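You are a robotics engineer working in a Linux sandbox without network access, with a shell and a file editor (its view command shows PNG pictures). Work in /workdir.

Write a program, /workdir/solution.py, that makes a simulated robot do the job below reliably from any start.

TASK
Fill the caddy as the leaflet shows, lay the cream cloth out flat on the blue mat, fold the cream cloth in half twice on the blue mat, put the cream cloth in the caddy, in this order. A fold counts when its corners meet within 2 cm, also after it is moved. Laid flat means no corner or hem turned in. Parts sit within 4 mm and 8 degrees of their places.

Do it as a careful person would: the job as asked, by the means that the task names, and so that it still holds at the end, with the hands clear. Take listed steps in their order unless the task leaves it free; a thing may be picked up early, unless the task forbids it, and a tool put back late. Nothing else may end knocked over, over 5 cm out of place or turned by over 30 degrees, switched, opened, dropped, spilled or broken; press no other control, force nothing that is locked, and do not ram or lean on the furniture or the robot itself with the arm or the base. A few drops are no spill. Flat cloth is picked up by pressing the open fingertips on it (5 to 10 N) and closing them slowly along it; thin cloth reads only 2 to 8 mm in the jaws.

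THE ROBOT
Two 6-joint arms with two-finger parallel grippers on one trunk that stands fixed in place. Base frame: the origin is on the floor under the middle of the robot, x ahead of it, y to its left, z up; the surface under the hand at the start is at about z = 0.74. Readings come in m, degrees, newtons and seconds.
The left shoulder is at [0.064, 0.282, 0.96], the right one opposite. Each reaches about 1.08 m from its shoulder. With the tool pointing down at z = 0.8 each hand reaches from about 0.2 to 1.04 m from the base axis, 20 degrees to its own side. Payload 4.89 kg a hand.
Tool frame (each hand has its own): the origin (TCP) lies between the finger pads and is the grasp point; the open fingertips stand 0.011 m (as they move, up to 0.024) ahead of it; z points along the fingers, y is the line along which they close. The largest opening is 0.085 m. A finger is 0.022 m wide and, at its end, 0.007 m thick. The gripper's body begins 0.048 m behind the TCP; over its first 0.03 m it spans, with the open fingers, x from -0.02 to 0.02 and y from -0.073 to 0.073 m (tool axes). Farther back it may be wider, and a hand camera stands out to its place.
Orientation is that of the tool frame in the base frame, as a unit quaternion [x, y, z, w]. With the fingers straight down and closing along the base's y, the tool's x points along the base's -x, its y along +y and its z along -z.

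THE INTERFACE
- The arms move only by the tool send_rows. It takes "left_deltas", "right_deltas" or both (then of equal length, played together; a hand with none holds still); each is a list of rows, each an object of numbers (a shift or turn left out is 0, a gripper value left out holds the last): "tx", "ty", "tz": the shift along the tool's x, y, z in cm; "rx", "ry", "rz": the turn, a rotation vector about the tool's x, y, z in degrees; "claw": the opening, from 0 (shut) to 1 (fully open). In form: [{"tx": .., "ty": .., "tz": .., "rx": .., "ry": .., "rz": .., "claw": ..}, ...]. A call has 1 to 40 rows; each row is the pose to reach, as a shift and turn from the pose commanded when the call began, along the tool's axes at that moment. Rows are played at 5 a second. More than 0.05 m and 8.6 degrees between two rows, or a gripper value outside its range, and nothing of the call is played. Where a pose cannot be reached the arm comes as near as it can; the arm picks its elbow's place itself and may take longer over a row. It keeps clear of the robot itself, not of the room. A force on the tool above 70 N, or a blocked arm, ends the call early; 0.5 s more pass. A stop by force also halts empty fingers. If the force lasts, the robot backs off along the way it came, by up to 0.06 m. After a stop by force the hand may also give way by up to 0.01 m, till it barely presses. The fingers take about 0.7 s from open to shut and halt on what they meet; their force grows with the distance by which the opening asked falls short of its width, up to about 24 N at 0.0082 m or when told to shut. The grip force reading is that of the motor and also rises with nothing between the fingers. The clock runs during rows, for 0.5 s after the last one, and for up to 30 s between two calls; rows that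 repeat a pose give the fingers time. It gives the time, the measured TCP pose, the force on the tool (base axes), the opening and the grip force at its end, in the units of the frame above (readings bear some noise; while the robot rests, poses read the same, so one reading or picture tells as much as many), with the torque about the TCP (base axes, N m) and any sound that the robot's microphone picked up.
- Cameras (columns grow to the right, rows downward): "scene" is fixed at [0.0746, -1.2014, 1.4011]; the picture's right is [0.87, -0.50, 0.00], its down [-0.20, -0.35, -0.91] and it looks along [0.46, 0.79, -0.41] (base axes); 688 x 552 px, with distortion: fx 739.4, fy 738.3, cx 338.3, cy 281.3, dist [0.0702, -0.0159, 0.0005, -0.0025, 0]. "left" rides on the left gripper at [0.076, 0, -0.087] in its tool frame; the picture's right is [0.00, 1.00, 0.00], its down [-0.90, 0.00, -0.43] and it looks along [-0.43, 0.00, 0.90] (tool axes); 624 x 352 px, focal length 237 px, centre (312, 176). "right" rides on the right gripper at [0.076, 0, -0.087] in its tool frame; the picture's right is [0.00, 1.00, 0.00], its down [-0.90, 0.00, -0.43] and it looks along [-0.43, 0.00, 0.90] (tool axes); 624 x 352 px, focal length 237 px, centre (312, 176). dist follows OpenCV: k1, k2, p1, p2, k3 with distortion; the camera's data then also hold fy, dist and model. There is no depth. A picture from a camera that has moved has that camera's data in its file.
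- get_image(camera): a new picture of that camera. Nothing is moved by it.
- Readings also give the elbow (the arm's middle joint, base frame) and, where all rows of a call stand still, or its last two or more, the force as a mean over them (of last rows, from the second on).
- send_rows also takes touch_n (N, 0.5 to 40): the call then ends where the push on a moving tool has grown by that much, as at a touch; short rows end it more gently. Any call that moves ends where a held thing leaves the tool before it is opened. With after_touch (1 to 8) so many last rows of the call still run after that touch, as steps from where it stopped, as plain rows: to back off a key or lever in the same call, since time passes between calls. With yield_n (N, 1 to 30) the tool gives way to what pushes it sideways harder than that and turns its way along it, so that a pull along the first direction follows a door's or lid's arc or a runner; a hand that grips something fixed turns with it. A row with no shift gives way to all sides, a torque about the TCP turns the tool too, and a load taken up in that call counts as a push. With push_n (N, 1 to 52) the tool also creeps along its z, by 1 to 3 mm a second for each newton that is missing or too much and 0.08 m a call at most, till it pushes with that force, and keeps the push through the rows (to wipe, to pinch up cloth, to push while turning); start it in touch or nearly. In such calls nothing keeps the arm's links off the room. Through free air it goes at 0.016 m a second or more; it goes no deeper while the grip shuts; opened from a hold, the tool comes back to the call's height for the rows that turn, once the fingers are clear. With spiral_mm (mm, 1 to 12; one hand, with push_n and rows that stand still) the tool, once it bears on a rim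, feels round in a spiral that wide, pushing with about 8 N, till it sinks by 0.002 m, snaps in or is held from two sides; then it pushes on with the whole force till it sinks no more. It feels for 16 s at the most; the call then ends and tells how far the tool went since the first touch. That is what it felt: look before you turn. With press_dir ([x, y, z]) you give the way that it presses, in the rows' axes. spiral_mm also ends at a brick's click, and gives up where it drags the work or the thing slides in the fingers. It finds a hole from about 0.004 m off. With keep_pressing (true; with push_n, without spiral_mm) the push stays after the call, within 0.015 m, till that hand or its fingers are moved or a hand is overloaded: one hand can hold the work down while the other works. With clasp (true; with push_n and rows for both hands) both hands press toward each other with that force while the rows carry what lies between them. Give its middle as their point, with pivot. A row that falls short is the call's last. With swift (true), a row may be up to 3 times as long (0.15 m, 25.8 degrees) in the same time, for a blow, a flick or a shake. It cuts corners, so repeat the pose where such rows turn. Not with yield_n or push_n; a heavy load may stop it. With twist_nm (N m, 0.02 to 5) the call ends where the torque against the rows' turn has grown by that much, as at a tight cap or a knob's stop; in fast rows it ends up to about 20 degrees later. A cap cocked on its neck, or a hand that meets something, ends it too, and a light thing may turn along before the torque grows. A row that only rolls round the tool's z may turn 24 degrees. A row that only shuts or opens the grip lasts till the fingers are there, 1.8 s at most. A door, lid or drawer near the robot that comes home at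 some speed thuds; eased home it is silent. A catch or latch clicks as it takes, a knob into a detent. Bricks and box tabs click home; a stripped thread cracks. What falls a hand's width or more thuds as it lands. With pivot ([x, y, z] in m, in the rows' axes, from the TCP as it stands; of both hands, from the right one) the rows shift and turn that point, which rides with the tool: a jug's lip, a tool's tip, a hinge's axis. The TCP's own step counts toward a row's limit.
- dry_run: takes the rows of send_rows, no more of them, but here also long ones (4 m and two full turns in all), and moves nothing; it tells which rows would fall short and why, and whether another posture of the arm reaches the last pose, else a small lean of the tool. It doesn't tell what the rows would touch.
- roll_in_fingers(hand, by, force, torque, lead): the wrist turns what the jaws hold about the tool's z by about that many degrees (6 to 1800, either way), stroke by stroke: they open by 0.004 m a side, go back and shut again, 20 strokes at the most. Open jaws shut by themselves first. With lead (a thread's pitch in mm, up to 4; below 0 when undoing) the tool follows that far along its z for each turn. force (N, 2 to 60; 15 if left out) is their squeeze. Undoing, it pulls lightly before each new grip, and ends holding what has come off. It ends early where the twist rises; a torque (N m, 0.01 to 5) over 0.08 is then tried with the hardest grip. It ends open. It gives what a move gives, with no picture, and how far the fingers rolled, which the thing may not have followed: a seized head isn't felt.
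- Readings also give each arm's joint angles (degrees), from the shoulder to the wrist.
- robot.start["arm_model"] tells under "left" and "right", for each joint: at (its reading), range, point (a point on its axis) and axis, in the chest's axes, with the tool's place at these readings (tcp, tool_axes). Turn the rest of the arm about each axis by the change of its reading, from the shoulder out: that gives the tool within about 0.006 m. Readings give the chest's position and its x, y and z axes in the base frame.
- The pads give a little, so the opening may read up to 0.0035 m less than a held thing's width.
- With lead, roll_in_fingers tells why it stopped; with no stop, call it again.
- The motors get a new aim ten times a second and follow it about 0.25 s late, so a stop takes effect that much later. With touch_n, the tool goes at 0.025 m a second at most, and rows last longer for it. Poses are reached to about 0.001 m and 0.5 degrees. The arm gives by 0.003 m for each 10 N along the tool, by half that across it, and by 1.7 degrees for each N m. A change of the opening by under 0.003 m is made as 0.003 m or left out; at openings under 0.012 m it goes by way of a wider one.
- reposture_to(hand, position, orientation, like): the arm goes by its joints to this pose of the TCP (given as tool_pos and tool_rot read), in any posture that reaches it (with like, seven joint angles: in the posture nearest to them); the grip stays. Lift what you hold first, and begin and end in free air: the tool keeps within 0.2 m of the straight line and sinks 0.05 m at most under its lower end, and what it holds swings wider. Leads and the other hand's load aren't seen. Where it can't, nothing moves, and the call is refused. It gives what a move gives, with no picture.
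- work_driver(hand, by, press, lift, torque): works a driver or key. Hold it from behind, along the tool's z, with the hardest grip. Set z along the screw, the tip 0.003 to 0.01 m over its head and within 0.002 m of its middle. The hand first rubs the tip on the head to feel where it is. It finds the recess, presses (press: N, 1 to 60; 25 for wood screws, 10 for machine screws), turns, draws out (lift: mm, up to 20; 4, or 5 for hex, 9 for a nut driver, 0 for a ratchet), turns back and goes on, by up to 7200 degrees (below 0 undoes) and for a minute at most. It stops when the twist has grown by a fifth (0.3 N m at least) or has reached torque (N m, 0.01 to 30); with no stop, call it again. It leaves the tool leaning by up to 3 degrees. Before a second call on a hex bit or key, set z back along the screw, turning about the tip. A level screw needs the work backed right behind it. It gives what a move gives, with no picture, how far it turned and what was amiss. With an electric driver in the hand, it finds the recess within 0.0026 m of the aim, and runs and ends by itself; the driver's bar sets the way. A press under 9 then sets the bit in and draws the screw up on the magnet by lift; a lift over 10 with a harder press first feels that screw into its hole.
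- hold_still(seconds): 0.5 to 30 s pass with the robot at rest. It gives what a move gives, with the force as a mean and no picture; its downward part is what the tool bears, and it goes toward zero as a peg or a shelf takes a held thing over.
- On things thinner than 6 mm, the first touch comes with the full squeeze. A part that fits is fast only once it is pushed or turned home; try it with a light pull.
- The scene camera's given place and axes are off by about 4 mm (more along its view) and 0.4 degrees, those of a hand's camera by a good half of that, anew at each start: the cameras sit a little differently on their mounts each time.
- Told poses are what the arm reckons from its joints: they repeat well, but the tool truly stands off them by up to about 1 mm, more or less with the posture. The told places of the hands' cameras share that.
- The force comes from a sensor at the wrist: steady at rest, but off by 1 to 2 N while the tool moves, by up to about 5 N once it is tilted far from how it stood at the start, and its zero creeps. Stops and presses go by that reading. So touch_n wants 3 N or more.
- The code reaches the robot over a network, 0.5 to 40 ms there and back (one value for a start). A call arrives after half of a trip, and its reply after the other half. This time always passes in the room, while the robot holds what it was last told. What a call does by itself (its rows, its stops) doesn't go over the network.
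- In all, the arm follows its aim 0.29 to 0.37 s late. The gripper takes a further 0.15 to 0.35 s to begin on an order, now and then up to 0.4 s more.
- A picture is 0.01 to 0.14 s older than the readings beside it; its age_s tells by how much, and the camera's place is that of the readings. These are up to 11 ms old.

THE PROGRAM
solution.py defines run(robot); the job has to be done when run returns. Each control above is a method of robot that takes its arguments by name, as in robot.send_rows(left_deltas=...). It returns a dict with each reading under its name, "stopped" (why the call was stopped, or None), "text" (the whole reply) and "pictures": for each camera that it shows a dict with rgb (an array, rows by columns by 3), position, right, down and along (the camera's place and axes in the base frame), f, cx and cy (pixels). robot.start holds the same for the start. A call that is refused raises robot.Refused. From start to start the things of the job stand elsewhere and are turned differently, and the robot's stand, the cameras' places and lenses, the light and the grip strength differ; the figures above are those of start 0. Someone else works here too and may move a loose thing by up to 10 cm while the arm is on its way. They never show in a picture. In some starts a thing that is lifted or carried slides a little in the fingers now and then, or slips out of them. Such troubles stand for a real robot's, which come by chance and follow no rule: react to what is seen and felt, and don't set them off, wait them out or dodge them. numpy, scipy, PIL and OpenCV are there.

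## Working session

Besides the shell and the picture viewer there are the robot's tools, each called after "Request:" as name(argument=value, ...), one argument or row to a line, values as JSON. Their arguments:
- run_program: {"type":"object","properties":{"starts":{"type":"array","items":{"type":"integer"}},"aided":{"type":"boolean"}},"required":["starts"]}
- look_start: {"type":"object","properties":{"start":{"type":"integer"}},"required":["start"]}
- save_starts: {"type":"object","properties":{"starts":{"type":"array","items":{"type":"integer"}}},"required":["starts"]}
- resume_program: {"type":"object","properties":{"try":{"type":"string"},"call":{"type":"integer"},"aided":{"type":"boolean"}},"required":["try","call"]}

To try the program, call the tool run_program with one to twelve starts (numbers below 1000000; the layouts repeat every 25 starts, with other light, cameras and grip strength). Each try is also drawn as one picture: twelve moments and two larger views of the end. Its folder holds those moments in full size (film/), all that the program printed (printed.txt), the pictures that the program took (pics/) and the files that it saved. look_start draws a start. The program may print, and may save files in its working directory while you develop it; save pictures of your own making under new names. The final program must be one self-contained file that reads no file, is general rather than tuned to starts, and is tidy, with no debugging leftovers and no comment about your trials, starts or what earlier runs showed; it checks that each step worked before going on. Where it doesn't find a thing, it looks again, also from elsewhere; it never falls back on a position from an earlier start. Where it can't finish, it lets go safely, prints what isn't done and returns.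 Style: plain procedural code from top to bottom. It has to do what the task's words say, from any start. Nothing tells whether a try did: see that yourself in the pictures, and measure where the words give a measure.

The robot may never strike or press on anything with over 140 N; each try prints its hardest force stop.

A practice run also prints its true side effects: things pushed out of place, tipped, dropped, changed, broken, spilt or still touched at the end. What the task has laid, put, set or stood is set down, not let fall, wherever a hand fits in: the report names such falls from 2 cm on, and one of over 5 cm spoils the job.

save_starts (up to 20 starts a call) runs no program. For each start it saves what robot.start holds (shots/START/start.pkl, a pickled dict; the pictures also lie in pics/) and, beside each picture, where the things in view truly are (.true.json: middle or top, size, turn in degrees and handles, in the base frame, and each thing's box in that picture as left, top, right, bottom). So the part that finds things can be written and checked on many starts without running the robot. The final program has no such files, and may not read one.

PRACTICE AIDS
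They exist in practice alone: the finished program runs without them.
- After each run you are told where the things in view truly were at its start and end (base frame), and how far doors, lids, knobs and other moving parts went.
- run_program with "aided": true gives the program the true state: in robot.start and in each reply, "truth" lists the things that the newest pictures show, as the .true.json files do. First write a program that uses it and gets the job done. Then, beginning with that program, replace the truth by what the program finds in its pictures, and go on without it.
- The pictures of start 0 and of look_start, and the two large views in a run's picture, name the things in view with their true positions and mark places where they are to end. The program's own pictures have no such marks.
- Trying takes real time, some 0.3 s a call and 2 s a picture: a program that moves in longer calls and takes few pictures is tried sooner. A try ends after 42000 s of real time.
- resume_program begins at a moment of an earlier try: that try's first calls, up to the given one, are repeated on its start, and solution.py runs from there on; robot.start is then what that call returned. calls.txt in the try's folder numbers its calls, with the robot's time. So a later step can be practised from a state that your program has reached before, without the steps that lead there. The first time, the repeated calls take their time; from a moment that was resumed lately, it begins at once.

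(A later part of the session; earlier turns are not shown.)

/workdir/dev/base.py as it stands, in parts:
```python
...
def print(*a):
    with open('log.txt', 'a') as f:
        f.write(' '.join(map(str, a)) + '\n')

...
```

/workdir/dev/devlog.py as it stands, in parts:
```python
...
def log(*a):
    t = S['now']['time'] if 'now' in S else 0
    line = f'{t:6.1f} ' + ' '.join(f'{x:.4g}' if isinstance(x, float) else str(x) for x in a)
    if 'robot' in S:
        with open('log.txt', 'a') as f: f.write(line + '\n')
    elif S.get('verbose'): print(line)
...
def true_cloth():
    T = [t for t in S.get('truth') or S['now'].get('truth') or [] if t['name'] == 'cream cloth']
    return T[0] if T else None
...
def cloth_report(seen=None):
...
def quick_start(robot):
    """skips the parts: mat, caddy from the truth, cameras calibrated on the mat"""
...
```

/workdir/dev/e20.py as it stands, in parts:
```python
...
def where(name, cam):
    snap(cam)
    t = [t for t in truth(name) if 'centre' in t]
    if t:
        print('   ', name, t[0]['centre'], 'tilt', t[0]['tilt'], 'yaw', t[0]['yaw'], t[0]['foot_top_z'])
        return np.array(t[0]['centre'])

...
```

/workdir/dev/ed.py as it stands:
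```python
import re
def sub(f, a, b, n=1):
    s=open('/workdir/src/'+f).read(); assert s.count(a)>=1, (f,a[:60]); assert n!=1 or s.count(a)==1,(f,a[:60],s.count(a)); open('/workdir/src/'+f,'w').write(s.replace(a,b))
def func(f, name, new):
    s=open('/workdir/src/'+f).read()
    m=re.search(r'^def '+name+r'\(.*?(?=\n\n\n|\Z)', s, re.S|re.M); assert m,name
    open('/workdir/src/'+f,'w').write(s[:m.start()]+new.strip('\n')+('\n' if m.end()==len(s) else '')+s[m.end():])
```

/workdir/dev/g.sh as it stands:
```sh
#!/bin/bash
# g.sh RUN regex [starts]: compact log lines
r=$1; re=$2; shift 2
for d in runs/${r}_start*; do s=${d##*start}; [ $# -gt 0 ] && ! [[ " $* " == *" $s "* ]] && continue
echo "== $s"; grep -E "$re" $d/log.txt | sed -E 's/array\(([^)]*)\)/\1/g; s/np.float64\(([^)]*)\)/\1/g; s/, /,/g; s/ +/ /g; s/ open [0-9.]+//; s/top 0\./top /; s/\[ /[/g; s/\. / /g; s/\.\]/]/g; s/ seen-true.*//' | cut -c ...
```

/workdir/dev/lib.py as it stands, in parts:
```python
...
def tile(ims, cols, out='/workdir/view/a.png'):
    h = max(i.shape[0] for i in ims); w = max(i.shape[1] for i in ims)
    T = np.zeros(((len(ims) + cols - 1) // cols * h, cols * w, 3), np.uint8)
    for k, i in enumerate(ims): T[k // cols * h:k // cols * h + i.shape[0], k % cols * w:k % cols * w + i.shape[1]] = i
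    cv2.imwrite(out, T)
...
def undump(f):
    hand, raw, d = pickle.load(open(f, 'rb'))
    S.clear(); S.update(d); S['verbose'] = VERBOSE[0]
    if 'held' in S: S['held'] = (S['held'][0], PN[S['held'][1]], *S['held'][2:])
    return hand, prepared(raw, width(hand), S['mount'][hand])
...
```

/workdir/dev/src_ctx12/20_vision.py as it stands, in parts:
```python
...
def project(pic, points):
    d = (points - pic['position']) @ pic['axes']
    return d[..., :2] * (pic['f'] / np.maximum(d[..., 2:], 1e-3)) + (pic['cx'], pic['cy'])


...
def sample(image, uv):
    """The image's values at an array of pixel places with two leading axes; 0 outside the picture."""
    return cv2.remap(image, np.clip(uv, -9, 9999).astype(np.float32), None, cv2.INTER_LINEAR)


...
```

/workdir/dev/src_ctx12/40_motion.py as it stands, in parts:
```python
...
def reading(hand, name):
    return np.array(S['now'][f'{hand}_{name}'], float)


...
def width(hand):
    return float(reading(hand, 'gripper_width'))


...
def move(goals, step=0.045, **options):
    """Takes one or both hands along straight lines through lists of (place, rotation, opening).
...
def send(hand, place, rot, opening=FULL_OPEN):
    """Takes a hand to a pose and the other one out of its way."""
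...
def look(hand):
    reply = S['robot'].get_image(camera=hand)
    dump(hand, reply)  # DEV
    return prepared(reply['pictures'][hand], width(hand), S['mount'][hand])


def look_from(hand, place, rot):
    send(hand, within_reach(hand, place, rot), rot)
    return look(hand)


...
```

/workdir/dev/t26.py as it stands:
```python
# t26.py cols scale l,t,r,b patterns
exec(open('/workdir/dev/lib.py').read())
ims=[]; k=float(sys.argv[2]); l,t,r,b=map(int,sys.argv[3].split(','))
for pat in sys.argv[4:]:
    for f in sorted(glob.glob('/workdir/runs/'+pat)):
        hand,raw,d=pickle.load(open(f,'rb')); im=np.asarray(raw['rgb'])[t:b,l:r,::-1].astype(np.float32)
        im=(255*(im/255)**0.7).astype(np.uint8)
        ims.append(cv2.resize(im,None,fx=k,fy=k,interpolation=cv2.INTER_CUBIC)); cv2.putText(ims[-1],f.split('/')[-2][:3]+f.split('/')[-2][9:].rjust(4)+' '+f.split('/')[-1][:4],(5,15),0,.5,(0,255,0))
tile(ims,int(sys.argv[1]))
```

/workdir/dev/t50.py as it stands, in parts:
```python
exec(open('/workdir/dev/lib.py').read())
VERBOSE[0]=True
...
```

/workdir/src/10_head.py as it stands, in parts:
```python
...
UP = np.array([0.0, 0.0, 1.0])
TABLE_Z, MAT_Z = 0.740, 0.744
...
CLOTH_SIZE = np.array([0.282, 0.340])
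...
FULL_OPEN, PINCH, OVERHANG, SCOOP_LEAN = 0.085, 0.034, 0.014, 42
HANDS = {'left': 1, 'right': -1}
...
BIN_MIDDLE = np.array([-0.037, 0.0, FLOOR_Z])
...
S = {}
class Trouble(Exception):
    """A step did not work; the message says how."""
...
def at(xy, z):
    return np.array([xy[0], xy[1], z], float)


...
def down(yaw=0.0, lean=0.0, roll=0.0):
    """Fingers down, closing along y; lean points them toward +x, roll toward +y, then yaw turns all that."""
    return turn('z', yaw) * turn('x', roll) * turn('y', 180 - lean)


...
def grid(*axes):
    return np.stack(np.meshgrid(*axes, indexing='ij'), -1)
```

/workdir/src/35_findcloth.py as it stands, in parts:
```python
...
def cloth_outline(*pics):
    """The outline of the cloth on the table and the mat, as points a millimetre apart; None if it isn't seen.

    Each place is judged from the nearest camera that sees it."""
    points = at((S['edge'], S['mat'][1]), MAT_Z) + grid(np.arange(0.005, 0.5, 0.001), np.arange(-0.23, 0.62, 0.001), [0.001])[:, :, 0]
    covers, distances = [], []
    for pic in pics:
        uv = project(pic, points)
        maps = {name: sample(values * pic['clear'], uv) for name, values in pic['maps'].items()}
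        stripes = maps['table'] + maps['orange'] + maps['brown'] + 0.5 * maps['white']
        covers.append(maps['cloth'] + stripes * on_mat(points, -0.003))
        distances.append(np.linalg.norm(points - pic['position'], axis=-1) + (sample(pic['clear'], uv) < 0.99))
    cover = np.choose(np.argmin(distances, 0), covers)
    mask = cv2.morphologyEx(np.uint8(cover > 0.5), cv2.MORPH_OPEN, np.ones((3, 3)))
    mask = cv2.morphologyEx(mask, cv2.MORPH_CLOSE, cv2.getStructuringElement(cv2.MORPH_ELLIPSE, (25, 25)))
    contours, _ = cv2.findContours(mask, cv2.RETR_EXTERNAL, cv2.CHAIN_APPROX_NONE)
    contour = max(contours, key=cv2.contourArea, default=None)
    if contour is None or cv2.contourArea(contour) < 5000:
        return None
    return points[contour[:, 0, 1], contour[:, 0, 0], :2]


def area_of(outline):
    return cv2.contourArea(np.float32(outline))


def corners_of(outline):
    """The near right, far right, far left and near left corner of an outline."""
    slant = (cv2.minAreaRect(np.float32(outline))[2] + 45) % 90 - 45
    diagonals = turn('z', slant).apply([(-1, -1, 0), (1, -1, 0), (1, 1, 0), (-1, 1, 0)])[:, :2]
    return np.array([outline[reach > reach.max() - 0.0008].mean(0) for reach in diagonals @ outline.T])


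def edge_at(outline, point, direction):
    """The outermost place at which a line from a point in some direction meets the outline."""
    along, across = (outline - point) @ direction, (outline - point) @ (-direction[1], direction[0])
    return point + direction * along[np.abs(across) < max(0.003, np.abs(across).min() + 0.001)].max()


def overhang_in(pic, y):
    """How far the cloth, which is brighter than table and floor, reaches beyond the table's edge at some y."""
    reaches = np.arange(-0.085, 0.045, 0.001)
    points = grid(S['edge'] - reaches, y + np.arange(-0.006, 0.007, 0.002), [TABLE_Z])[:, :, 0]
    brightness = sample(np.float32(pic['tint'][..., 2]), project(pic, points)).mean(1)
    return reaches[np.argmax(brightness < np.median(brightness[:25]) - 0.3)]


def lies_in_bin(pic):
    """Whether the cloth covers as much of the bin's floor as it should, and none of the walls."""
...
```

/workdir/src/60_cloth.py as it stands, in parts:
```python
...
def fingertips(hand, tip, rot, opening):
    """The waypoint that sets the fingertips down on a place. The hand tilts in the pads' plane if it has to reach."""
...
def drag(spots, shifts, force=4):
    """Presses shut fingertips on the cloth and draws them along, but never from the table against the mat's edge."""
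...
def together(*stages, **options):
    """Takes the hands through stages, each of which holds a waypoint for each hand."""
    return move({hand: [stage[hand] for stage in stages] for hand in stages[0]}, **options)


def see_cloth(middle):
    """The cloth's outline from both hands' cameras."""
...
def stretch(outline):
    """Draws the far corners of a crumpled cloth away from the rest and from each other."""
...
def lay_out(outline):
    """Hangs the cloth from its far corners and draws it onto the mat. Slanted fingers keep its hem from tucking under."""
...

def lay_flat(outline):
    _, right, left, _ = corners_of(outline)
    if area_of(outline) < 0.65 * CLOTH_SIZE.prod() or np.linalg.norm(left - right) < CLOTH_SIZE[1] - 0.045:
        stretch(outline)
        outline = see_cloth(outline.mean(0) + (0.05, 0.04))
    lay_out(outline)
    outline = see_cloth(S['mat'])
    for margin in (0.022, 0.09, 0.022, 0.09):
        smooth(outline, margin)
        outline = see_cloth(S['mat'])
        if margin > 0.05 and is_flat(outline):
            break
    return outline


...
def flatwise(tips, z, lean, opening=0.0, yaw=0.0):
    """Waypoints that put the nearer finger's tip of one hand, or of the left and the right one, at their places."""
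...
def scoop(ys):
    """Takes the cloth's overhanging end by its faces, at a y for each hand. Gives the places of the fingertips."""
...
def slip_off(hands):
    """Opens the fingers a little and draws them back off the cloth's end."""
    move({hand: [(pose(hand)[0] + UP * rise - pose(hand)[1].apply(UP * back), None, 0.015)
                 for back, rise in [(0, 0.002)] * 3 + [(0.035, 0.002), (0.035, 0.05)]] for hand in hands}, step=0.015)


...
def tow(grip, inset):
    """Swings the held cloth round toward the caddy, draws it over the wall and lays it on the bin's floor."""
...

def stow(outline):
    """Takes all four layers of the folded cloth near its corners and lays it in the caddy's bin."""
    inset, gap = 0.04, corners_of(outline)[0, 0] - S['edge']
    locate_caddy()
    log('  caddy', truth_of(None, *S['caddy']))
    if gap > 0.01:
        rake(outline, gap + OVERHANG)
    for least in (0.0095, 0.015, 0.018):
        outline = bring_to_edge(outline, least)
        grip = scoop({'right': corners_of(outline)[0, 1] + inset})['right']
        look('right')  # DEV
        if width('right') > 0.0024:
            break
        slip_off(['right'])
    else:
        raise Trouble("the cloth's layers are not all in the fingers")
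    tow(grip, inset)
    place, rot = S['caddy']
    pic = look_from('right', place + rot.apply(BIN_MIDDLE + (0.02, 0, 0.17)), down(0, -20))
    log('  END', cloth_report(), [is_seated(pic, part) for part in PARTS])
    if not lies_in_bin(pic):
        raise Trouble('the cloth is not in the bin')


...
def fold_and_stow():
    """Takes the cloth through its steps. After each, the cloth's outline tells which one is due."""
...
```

```bash
cd /workdir; for s in 4 9 20 22 29 34 47 54 59 17; do W=150 dev/g.sh 070 'pushed|overhang|scooped at|END|cloth 0.02|hold' $s | awk '/==/{print} /cloth 0.02/{p=1} p' | sed -E 's/(0\.0[0-9]{2})[0-9]+/\1/g; s/\[\[.*\]\]//' | cut -c7- | tr '\n' '|'; echo; done; python3 dev/t26.py 3 1.0 100,0,560,300 '073_start16/d*bring*' '073_start9/d*bring*' '073_start9/d*_stow*'
```

```text
| cloth 0.024 at [-163,-13,2]  top 761 SPREAD 14| pushed 0.061 [2.2 -0.5 0.3] at [-227,-3,-4]  top 769 SPREAD 13| overhang [0.019,0.017] at [-227,-3,-4]  top 763 SPREAD 14| scooped at [-218,-1,23]  top 77 SPREAD 9| hold? [(0.002,34.)]| hold? [(0.003,34.5)]| END at [17,-438,3]  top 775 SPREAD 13|
| cloth 0.024 at [-163,32,4]  top 761 SPREAD 20| pushed 0.055 [1.2 -0.1 0 ] at [-218,40,-1]  top 772 SPREAD 17| overhang [0.012,0.010] at [-218,40,-1]  top 763 SPREAD 17| pushed 0.005 [0.8 0.4 0.6] at [-229,33,-15]  top 765 SPREAD 27| overhang [0.019,0.017] at [-230,33,-15]  top 762 SPREAD 26| scooped at [-215,35,19]  top 776 SPREAD 28| hold? [(0.003,42.7)]| hold? [(0.003,43.1)]| END at [22,-441,12]  top 773 SPREAD 22|
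| cloth 0.025 at [-159,-122,3]  top 763 SPREAD 25| pushed 0.066 [-0.1 0.7 0.8] at [-227,-116,-4]  top 769 SPREAD 26| overhang [0.025,0.024] at [-227,-116,-4]  top 761 SPREAD 26| scooped at [-217,-114,26]  top 775 SPREAD 19| hold? [(0.003,5.5)]| hold? [(0.004,6.5)]| END at [17,-444,3]  top 765 SPREAD 21|
| cloth 0.024 at [-165,30,2]  top 771 SPREAD 16| pushed 0.060 [0.4 0.3 0.3] at [-231,39,-5]  top 775 SPREAD 14| overhang [0.023,0.021] at [-231,39,-5]  top 771 SPREAD 15| scooped at [-221,41,23]  top 772 SPREAD 13| hold? [(0.003,27.2)]| hold? [(0.003,26.5)]| END at [17,-442,3]  top 775 SPREAD 15|
| cloth 0.023 at [-169,-15,2]  top 774 SPREAD 11| pushed 0.057 [0.6 -0.4 -0.4] at [-231,-8,-4]  top 777 SPREAD 9| overhang [0.020,0.018] at [-231,-8,-4]  top 774 SPREAD 9| scooped at [-218,-6,22]  top 774 SPREAD 7| hold? [(0.003,30.6)]| hold? [(0.003,30.6)]| END at [18,-441,3]  top 779 SPREAD 9|
| cloth 0.024 at [-168,32,4]  top 77 SPREAD 17| pushed 0.055 [0.3 0 -0.9] at [-227,39,-1]  top 773 SPREAD 16| overhang [0.017,0.016] at [-226,39,-1]  top 767 SPREAD 16| scooped at [-220,42,23]  top 773 SPREAD 13| hold? [(0.003,32.6)]| hold? [(0.003,32.8)]| END at [15,-443,3]  top 77 SPREAD 15|
| cloth 0.024 at [-163,32,4]  top 761 SPREAD 19| pushed 0.057 [0.2 -0.9 0 ] at [-223,41,-1]  top 768 SPREAD 16| overhang [0.015,0.014] at [-223,41,-1]  top 769 SPREAD 16| scooped at [-218,44,21]  top 768 SPREAD 8| hold? [(0.003,32.1)]| hold? [(0.003,31.2)]| END at [22,-438,4]  top 768 SPREAD 12|
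| cloth 0.024 at [-163,-12,2]  top 76 SPREAD 17| pushed 0.061 [1 -0.6 -0.8] at [-228,-3,-4]  top 769 SPREAD 16| overhang [0.021,0.018] at [-228,-3,-4]  top 762 SPREAD 16| scooped at [-219,-1,22]  top 771 SPREAD 14| hold? [(0.002,32.7)]| hold? [(0.003,32.8)]| END at [18,-442,4]  top 767 SPREAD 16|
| cloth 0.024 at [-169,34,5]  top 764 SPREAD 20| pushed 0.053 [0.1 0.1 1.5] at [-226,40,-3]  top 769 SPREAD 16| overhang [0.017,0.017] at [-226,40,-2]  top 762 SPREAD 17| scooped at [-219,43,21]  top 767 SPREAD 9| hold? [(0.003,35.8)]| hold? [(0.003,35.5)]| END at [21,-438,4]  top 767 SPREAD 10|
| cloth 0.020 at [-158,-109,4]  top 784 SPREAD 72| cloth 0.021 at [-14,15,4]  top 784 SPREAD 92| hold? [(0.001,44.7),(0.008,44.2)]| cloth 0.028 true  top 776 PAIRS [48 -79] [16 -52]|
```

View /workdir/view/a.png

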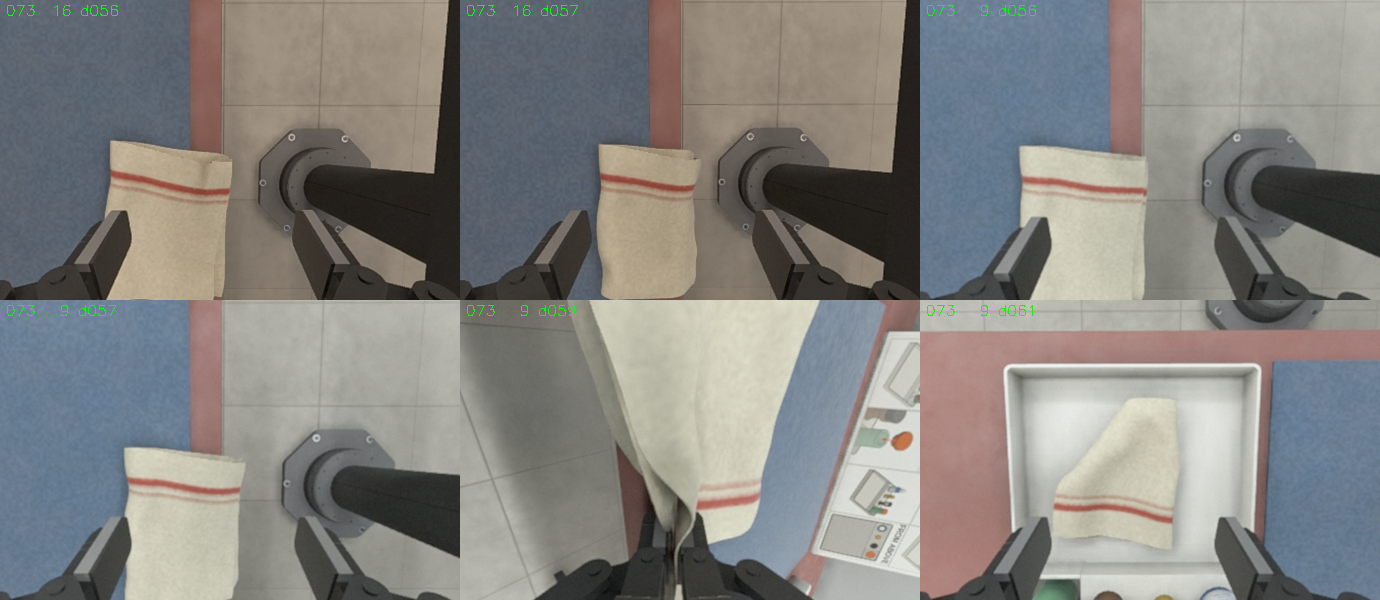

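```bash
cd /workdir; ls runs/073_start9 | tail -18 | tr '\n' ' '; ls runs/070_start59 | tail -16 | tr '\n' ' '; python3 dev/t26.py 4 0.9 60,0,560,352 '073_start9/d05[2-4]*' '073_start17/d054*' '070_start59/d01[89]*' '070_start59/d020*' '070_start29/d020*'; W=200 dev/g.sh 070 'VARIANT|  end|placed|cloth 0.02|size' 59 29 34
```

```text
d050_see_cloth.pkl d051_see_cloth.pkl d052_second_fold.pkl d053_see_cloth.pkl d054_see_cloth.pkl d055_first_found.pkl d056_bring_to_edge.pkl d057_bring_to_edge.pkl d058_scoop.pkl d059_stow.pkl d060_tow.pkl d061_stow.pkl film film.png log.txt pics printed.txt solution.py d016_see_cloth.pkl d017_second_fold.pkl d018_second_fold.pkl d019_see_cloth.pkl d020_see_cloth.pkl d021_bring_to_edge.pkl d022_scoop.pkl d023_stow.pkl d024_tow.pkl d025_stow.pkl film film.png log.txt pics printed.txt solution.py == 29
 22.9 VARIANT 0.032
 29.2 size [250 340] 0.9468
 71.5 size [289.6779 345.5362] 0.9272
 102.1 size [175 270] 0.9196
 120.7 end [-0.179 -0.015] true [[30,-25,126],[-178,-17,1],[-175,-11,2],[30,-29,126]] top 872 B-T near [0 -4 0] far [3 6]
 124.8 end [-0.173 -0.017] at [-155,-14,34] [[16,2,33],[-18,-4,-33],[-16,2,-32],[16,-1,33]] top 815 SPREAD 74
 126.8 placed at [-161,-15,11] [[9,1,10],[-11,-3,-10],[-9,3,-9],[9,-2,9]] top 774 SPREAD 29
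 133.7 cloth 0.02385 at [-169,-15,2] [[6,0,2],[-3,-3,-1],[-4,4,0],[2,-2,0]] top 774 SPREAD 11
 133.7 size [153 173] 0.9012
== 34
 24.7 VARIANT 0.032
 31.2 size [289.1707 356.3201] 0.8892
 74.1 size [288 350] 0.9279
 105.5 size [178 269] 0.9219
 123.0 end [-0.18 0.032] true [[30,20,125],[-179,31,1],[-177,36,2],[30,15,126]] top 872 B-T near [0 -5 1] far [2 5]
 127.1 end [-0.173 0.03 ] at [-157,33,34] [[16,4,33],[-16,-4,-33],[-14,2,-32],[15,-1,33]] top 813 SPREAD 74
 129.2 placed at [-162,33,11] [[11,3,9],[-11,-4,-10],[-10,2,-9],[10,-2,9]] top 77 SPREAD 30
 136.4 cloth 0.02441 at [-168,32,4] [[5,3,9],[-5,-3,-3],[-6,3,-3],[6,-2,-1]] top 77 SPREAD 17
 136.4 size [153 174] 0.9171
== 59
 23.0 VARIANT 0.037
 29.6 size [288.9505 355.0651] 0.8885
 74.9 size [289.8978 348.231 ] 0.9241
 104.9 size [176 271] 0.9214
 122.3 end [-0.184 0.034] true [[30,21,125],[-183,32,1],[-180,39,2],[30,17,127]] top 873 B-T near [0 -4 2] far [3 7]
 126.4 end [-0.176 0.032] at [-157,34,35] [[18,3,33],[-19,-4,-34],[-16,3,-33],[16,-1,34]] top 817 SPREAD 77
 128.4 placed at [-162,34,11] [[12,3,10],[-13,-4,-10],[-10,3,-9],[11,-1,10]] top 767 SPREAD 34
 135.4 cloth 0.02455 at [-169,34,5] [[9,2,6],[-7,-4,-4],[-6,4,-3],[4,-2,1]] top 764 SPREAD 20
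 135.4 size [154.4411 175.6549] 0.9051
```

View /workdir/view/a.png

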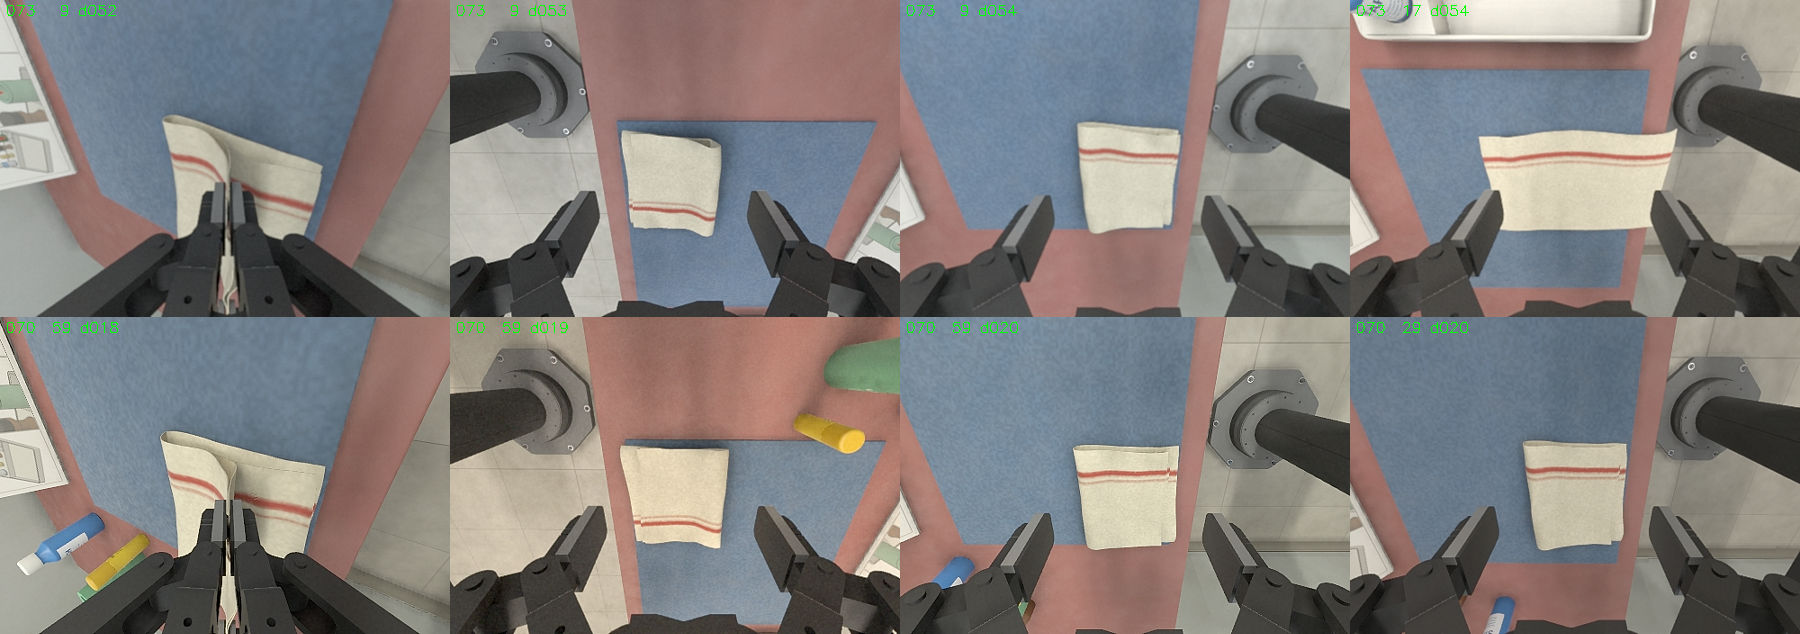

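```bash
cd /workdir; cat > dev/t51.py <<'E'
# t51.py cols scale run/start k0 k1 ...: top-down mosaics of see_cloth pairs
exec(open('/workdir/dev/lib.py').read())
ims=[]; sc=float(sys.argv[2])
for arg in sys.argv[3:]:
    d,sel=arg.split(':')
    fs=sorted(glob.glob(f'/workdir/runs/{d}/d*see_cloth.pkl'))
    for k in map(int,sel.split(',')):
        if 2*k+1>=len(fs): continue
        ps=[undump(f)[1] for f in fs[2*k:2*k+2]]
        c=S['mat'][:2]+((0,0.3) if k==0 else (0,0))
        pts=at(c,MAT_Z)+grid(np.arange(0.24,-0.24,-0.001/sc),np.arange(0.25,-0.25,-0.001/sc),[0.001])[:,:,0]
        im=[sample(p['rgb'],project(p,pts)) for p in ps]
        dist=[np.linalg.norm(pts-p['position'],axis=-1)+(sample(p['clear'],project(p,pts))<.99) for p in ps]
        im=np.where((dist[0]<dist[1])[...,None],im[0],im[1])
        top=np.percentile(im,97); im=np.clip(im/top,0,1.1)**2*225
        ims.append(np.uint8(np.clip(im[...,::-1],0,255)).copy()); cv2.putText(ims[-1],f'{d[:3]} {d[9:]} #{k}',(5,15),0,.5,(0,255,0))
tile(ims,int(sys.argv[1]))
E
python3 dev/t51.py 5 0.7 073_start1:1,2,3,4,5 073_start20:1,2,3 073_start17:1,2 073_start0:1,2,3,4,5 073_start2:0,1,2,3,4
```

```text
(no output)
```

View /workdir/view/a.png

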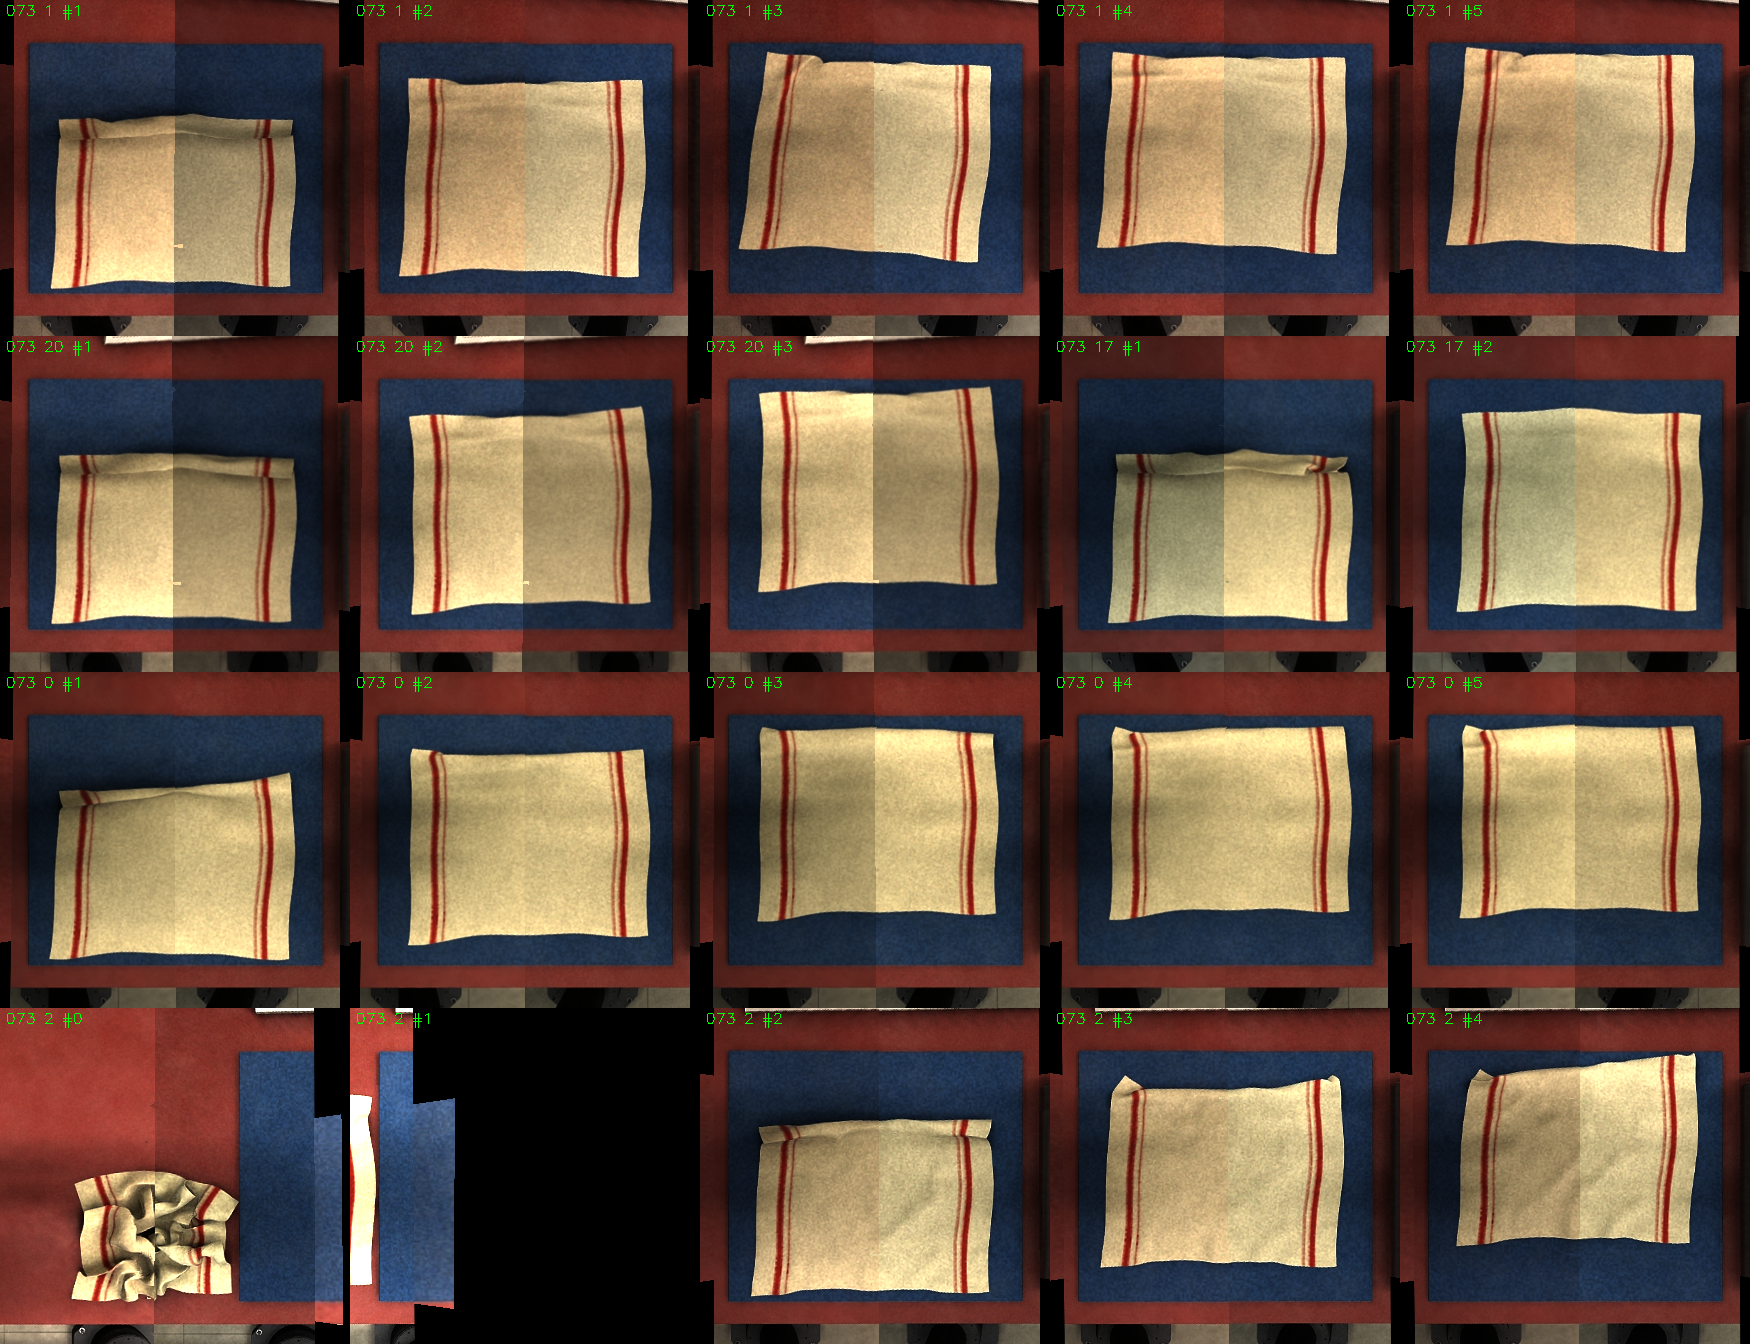

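```bash
cd /workdir
python3 - <<'E'
exec(open('/workdir/dev/ed.py').read())
func('60_cloth.py','smooth','''
def draw_to_edge(outline):
    """Slides the cloth toward the robot till its near hem is just over the table's edge."""
    corners = dict(zip(HANDS, corners_of(outline)[[3, 0]]))
    drag({hand: (corners[hand] + (0.04, -0.03 * side), down(-90 * side)) for hand, side in HANDS.items()},
         {hand: np.array([S['edge'] - OVERHANG - corners[hand][0], 0.001 * side]) for hand, side in HANDS.items()})


def lay_back(outline):
    """Hangs the cloth from its near hem, held by its faces, and draws it onto the mat from the far side."""
    right, _, _, left = corners_of(outline)[:, 1]
    scoop({'left': left - 0.022, 'right': right + 0.022})
    hang, half = CLOTH_SIZE[0] - 0.018, (left - right) / 2 - 0.022

    def held_at(x, height, lean):
        return flatwise({hand: S['mat'][:2] + (x, side * half + 0.004) for hand, side in HANDS.items()}, MAT_Z + height, lean)

    together(held_at(-0.19, 0.09, 15), held_at(-0.1, hang + 0.025, 0), held_at(0.155, hang + 0.025, 0), step=0.025)
    log('  hang', cloth_report())
    together(held_at(0.15, hang - 0.005, 0), held_at(0.06, hang - 0.055, 0), held_at(-0.055, 0.11, 20),
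             held_at(-0.11, 0.04, 40), held_at(-0.125, 0.009, 45), step=0.015)
    slip_off(HANDS)
''')
func('60_cloth.py','lay_flat','''
def lay_flat(outline):
    _, right, left, _ = corners_of(outline)
    if area_of(outline) < 0.65 * CLOTH_SIZE.prod() or np.linalg.norm(left - right) < CLOTH_SIZE[1] - 0.045:
        stretch(outline)
        outline = see_cloth(outline.mean(0) + (0.05, 0.04))
    lay_out(outline)
    draw_to_edge(see_cloth(S['mat']))
    lay_back(see_cloth(S['mat'] - (0.15, 0, 0)))
    return see_cloth(S['mat'])
''')
func('60_cloth.py','rake','''
def rake(crease, shift):
    """Pushes the twice folded cloth toward the robot by its crease. Slanted fingers keep it from rolling up."""
    def behind(x, z):
        return fingertips('right', at(crease + (x, 0), MAT_Z + z), down(0, 20), FULL_OPEN)

    send('right', *behind(0.024, 0.06))
    move({'right': [behind(0.024, 0.01), behind(0.024, 0.002)]}, step=0.02)
    move({'right': [behind(-shift, 0.002)]}, step=0.008)
    log('  pushed', shift, reading('right', 'contact_force'), cloth_report())
    move({'right': [behind(0.03 - shift, 0.01), behind(0.04 - shift, 0.06)]}, step=0.02)
''')
func('60_cloth.py','bring_to_edge','''
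def take_folded(outline, inset):
    """Pushes the folded cloth till its open side is just over the table's edge, and takes all four layers there."""
    corners = corners_of(outline)
    crease = np.mean([edge_at(outline, corners.mean(0) + (0, side * 0.046), np.array([1.0, 0])) for side in (-1, 1)], 0)
    gap, side, least = corners[0, 0] - S['edge'], corners[0, 1], 0.0125
    shift = gap + OVERHANG - 0.003 if gap > 0.01 else 0
    for _ in range(6):
        rake(crease, shift)
        pic = look_from('right', np.array([S['edge'] + 0.01, side + 0.04, 0.9]), down(90, -20))
        outline = cloth_outline(pic)
        if outline is None:
            break
        side = corners_of(outline)[0, 1]
        overhang = overhang_in(pic, side + inset)
        log('  overhang', overhang, cloth_report())
        if overhang > least:
            grip = scoop({'right': side + inset})['right']
            look('right')  # DEV
            if width('right') > 0.0024:
                return grip
            slip_off(['right'])
            least += 0.003
        shift += max(least + 0.003 - overhang, 0)
    raise Trouble("the folded cloth could not be taken at the table's edge")
''')
func('60_cloth.py','stow','''
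def stow(outline):
    inset = 0.04
    locate_caddy()
    tow(take_folded(outline, inset), inset)
    place, rot = S['caddy']
    pic = look_from('right', place + rot.apply(BIN_MIDDLE + (0.02, 0, 0.17)), down(0, -20))
    log('  END', cloth_report())
    if not lies_in_bin(pic):
        raise Trouble('the cloth is not in the bin')
''')
func('35_findcloth.py','overhang_in','''
def overhang_in(pic, y):
    """How far the cloth, which is brighter than table and floor but for its stripes, reaches beyond the table's edge near some y."""
    reaches = np.arange(-0.085, 0.045, 0.001)
    points = grid(S['edge'] - reaches, y + np.arange(-0.03, 0.031, 0.002), [TABLE_Z])[:, :, 0]
    brightness = np.percentile(sample(np.float32(pic['tint'][..., 2]), project(pic, points)), 60, axis=1)
    return reaches[np.argmax(brightness < np.median(brightness[:25]) - 0.3)]
''')
E
cat > dev/c1.py <<'E'

def run(robot):
    quick_start(robot)
    S.update(filled=0, done=0)
    S['leaflet'] = at(S['mat'][:2] + (0.23, -0.05), TABLE_Z), Rot.identity()
    S['cloth'] = np.array([[0, 0], [1, 0], [1, 1], [0, 1.]]); S['filled'] = 5
    S['steps'] = 2
    try:
        fold_and_stow()
    except Trouble as trouble:
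        log('GAVE UP', trouble)
_locate_caddy = locate_caddy
def locate_caddy():
    _locate_caddy(); S['parts'] = {}
E
python3 - <<'E'
exec(open('/workdir/dev/lib.py').read())
for f in sorted(glob.glob('runs/07[03]_start*/d0*bring*.pkl')):
    hand,p=undump(f); o=cloth_outline(p); C=np.array(true_cloth()['own_corners'])
    print(f[5:16], round(overhang_in(p,corners_of(o)[0,1]+.04),3), np.round((S['edge']-C[:,0])*1000), np.round((C[:,2]-.74)*1000))
E
python3 dev/build.py dev dev/c1.py
```

```text
070_start20 0.025 [10.  2. 17. 25.] [ 0.  6. -4. -4.]
070_start22 0.023 [16. 10. 18. 23.] [ 0.  2. -3. -4.]
070_start29 0.02 [16. 12. 19. 19.] [ 1.  3. -2. -2.]
070_start34 0.017 [ 9.  9. 15. 16.] [ 3. 12. -1.  0.]
070_start4/ 0.019 [14.  5. 15. 18.] [ 0.  3. -2. -1.]
070_start47 0.015 [ 6.  2. 15. 13.] [ 3.  8. -1.  1.]
070_start54 0.02 [10.  5. 16. 19.] [ 1.  3. -2. -3.]
070_start59 0.017 [10.  5. 16. 16.] [ 3.  9. -3. -2.]
070_start9/ 0.012 [-1. -4. 11.  9.] [3. 8. 1. 2.]
070_start9/ 0.019 [16. 14. 13. 20.] [ -5.   2. -24. -16.]
073_start16 0.013 [12. 11.  5.  8.] [1. 6. 1. 2.]
073_start16 0.02 [17. 27. 14. 17.] [-44. -34. -28. -29.]
073_start17 0.005 [8. 2. 3. 6.] [2. 4. 1. 1.]
073_start17 0.022 [21. 24. 18. 19.] [-23. -11. -21. -22.]
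073_start9/ 0.008 [4. 3. 2. 7.] [4. 8. 1. 1.]
073_start9/ 0.023 [24. 27. 18. 22.] [-15.  -5. -20. -22.]
1639 lines
```

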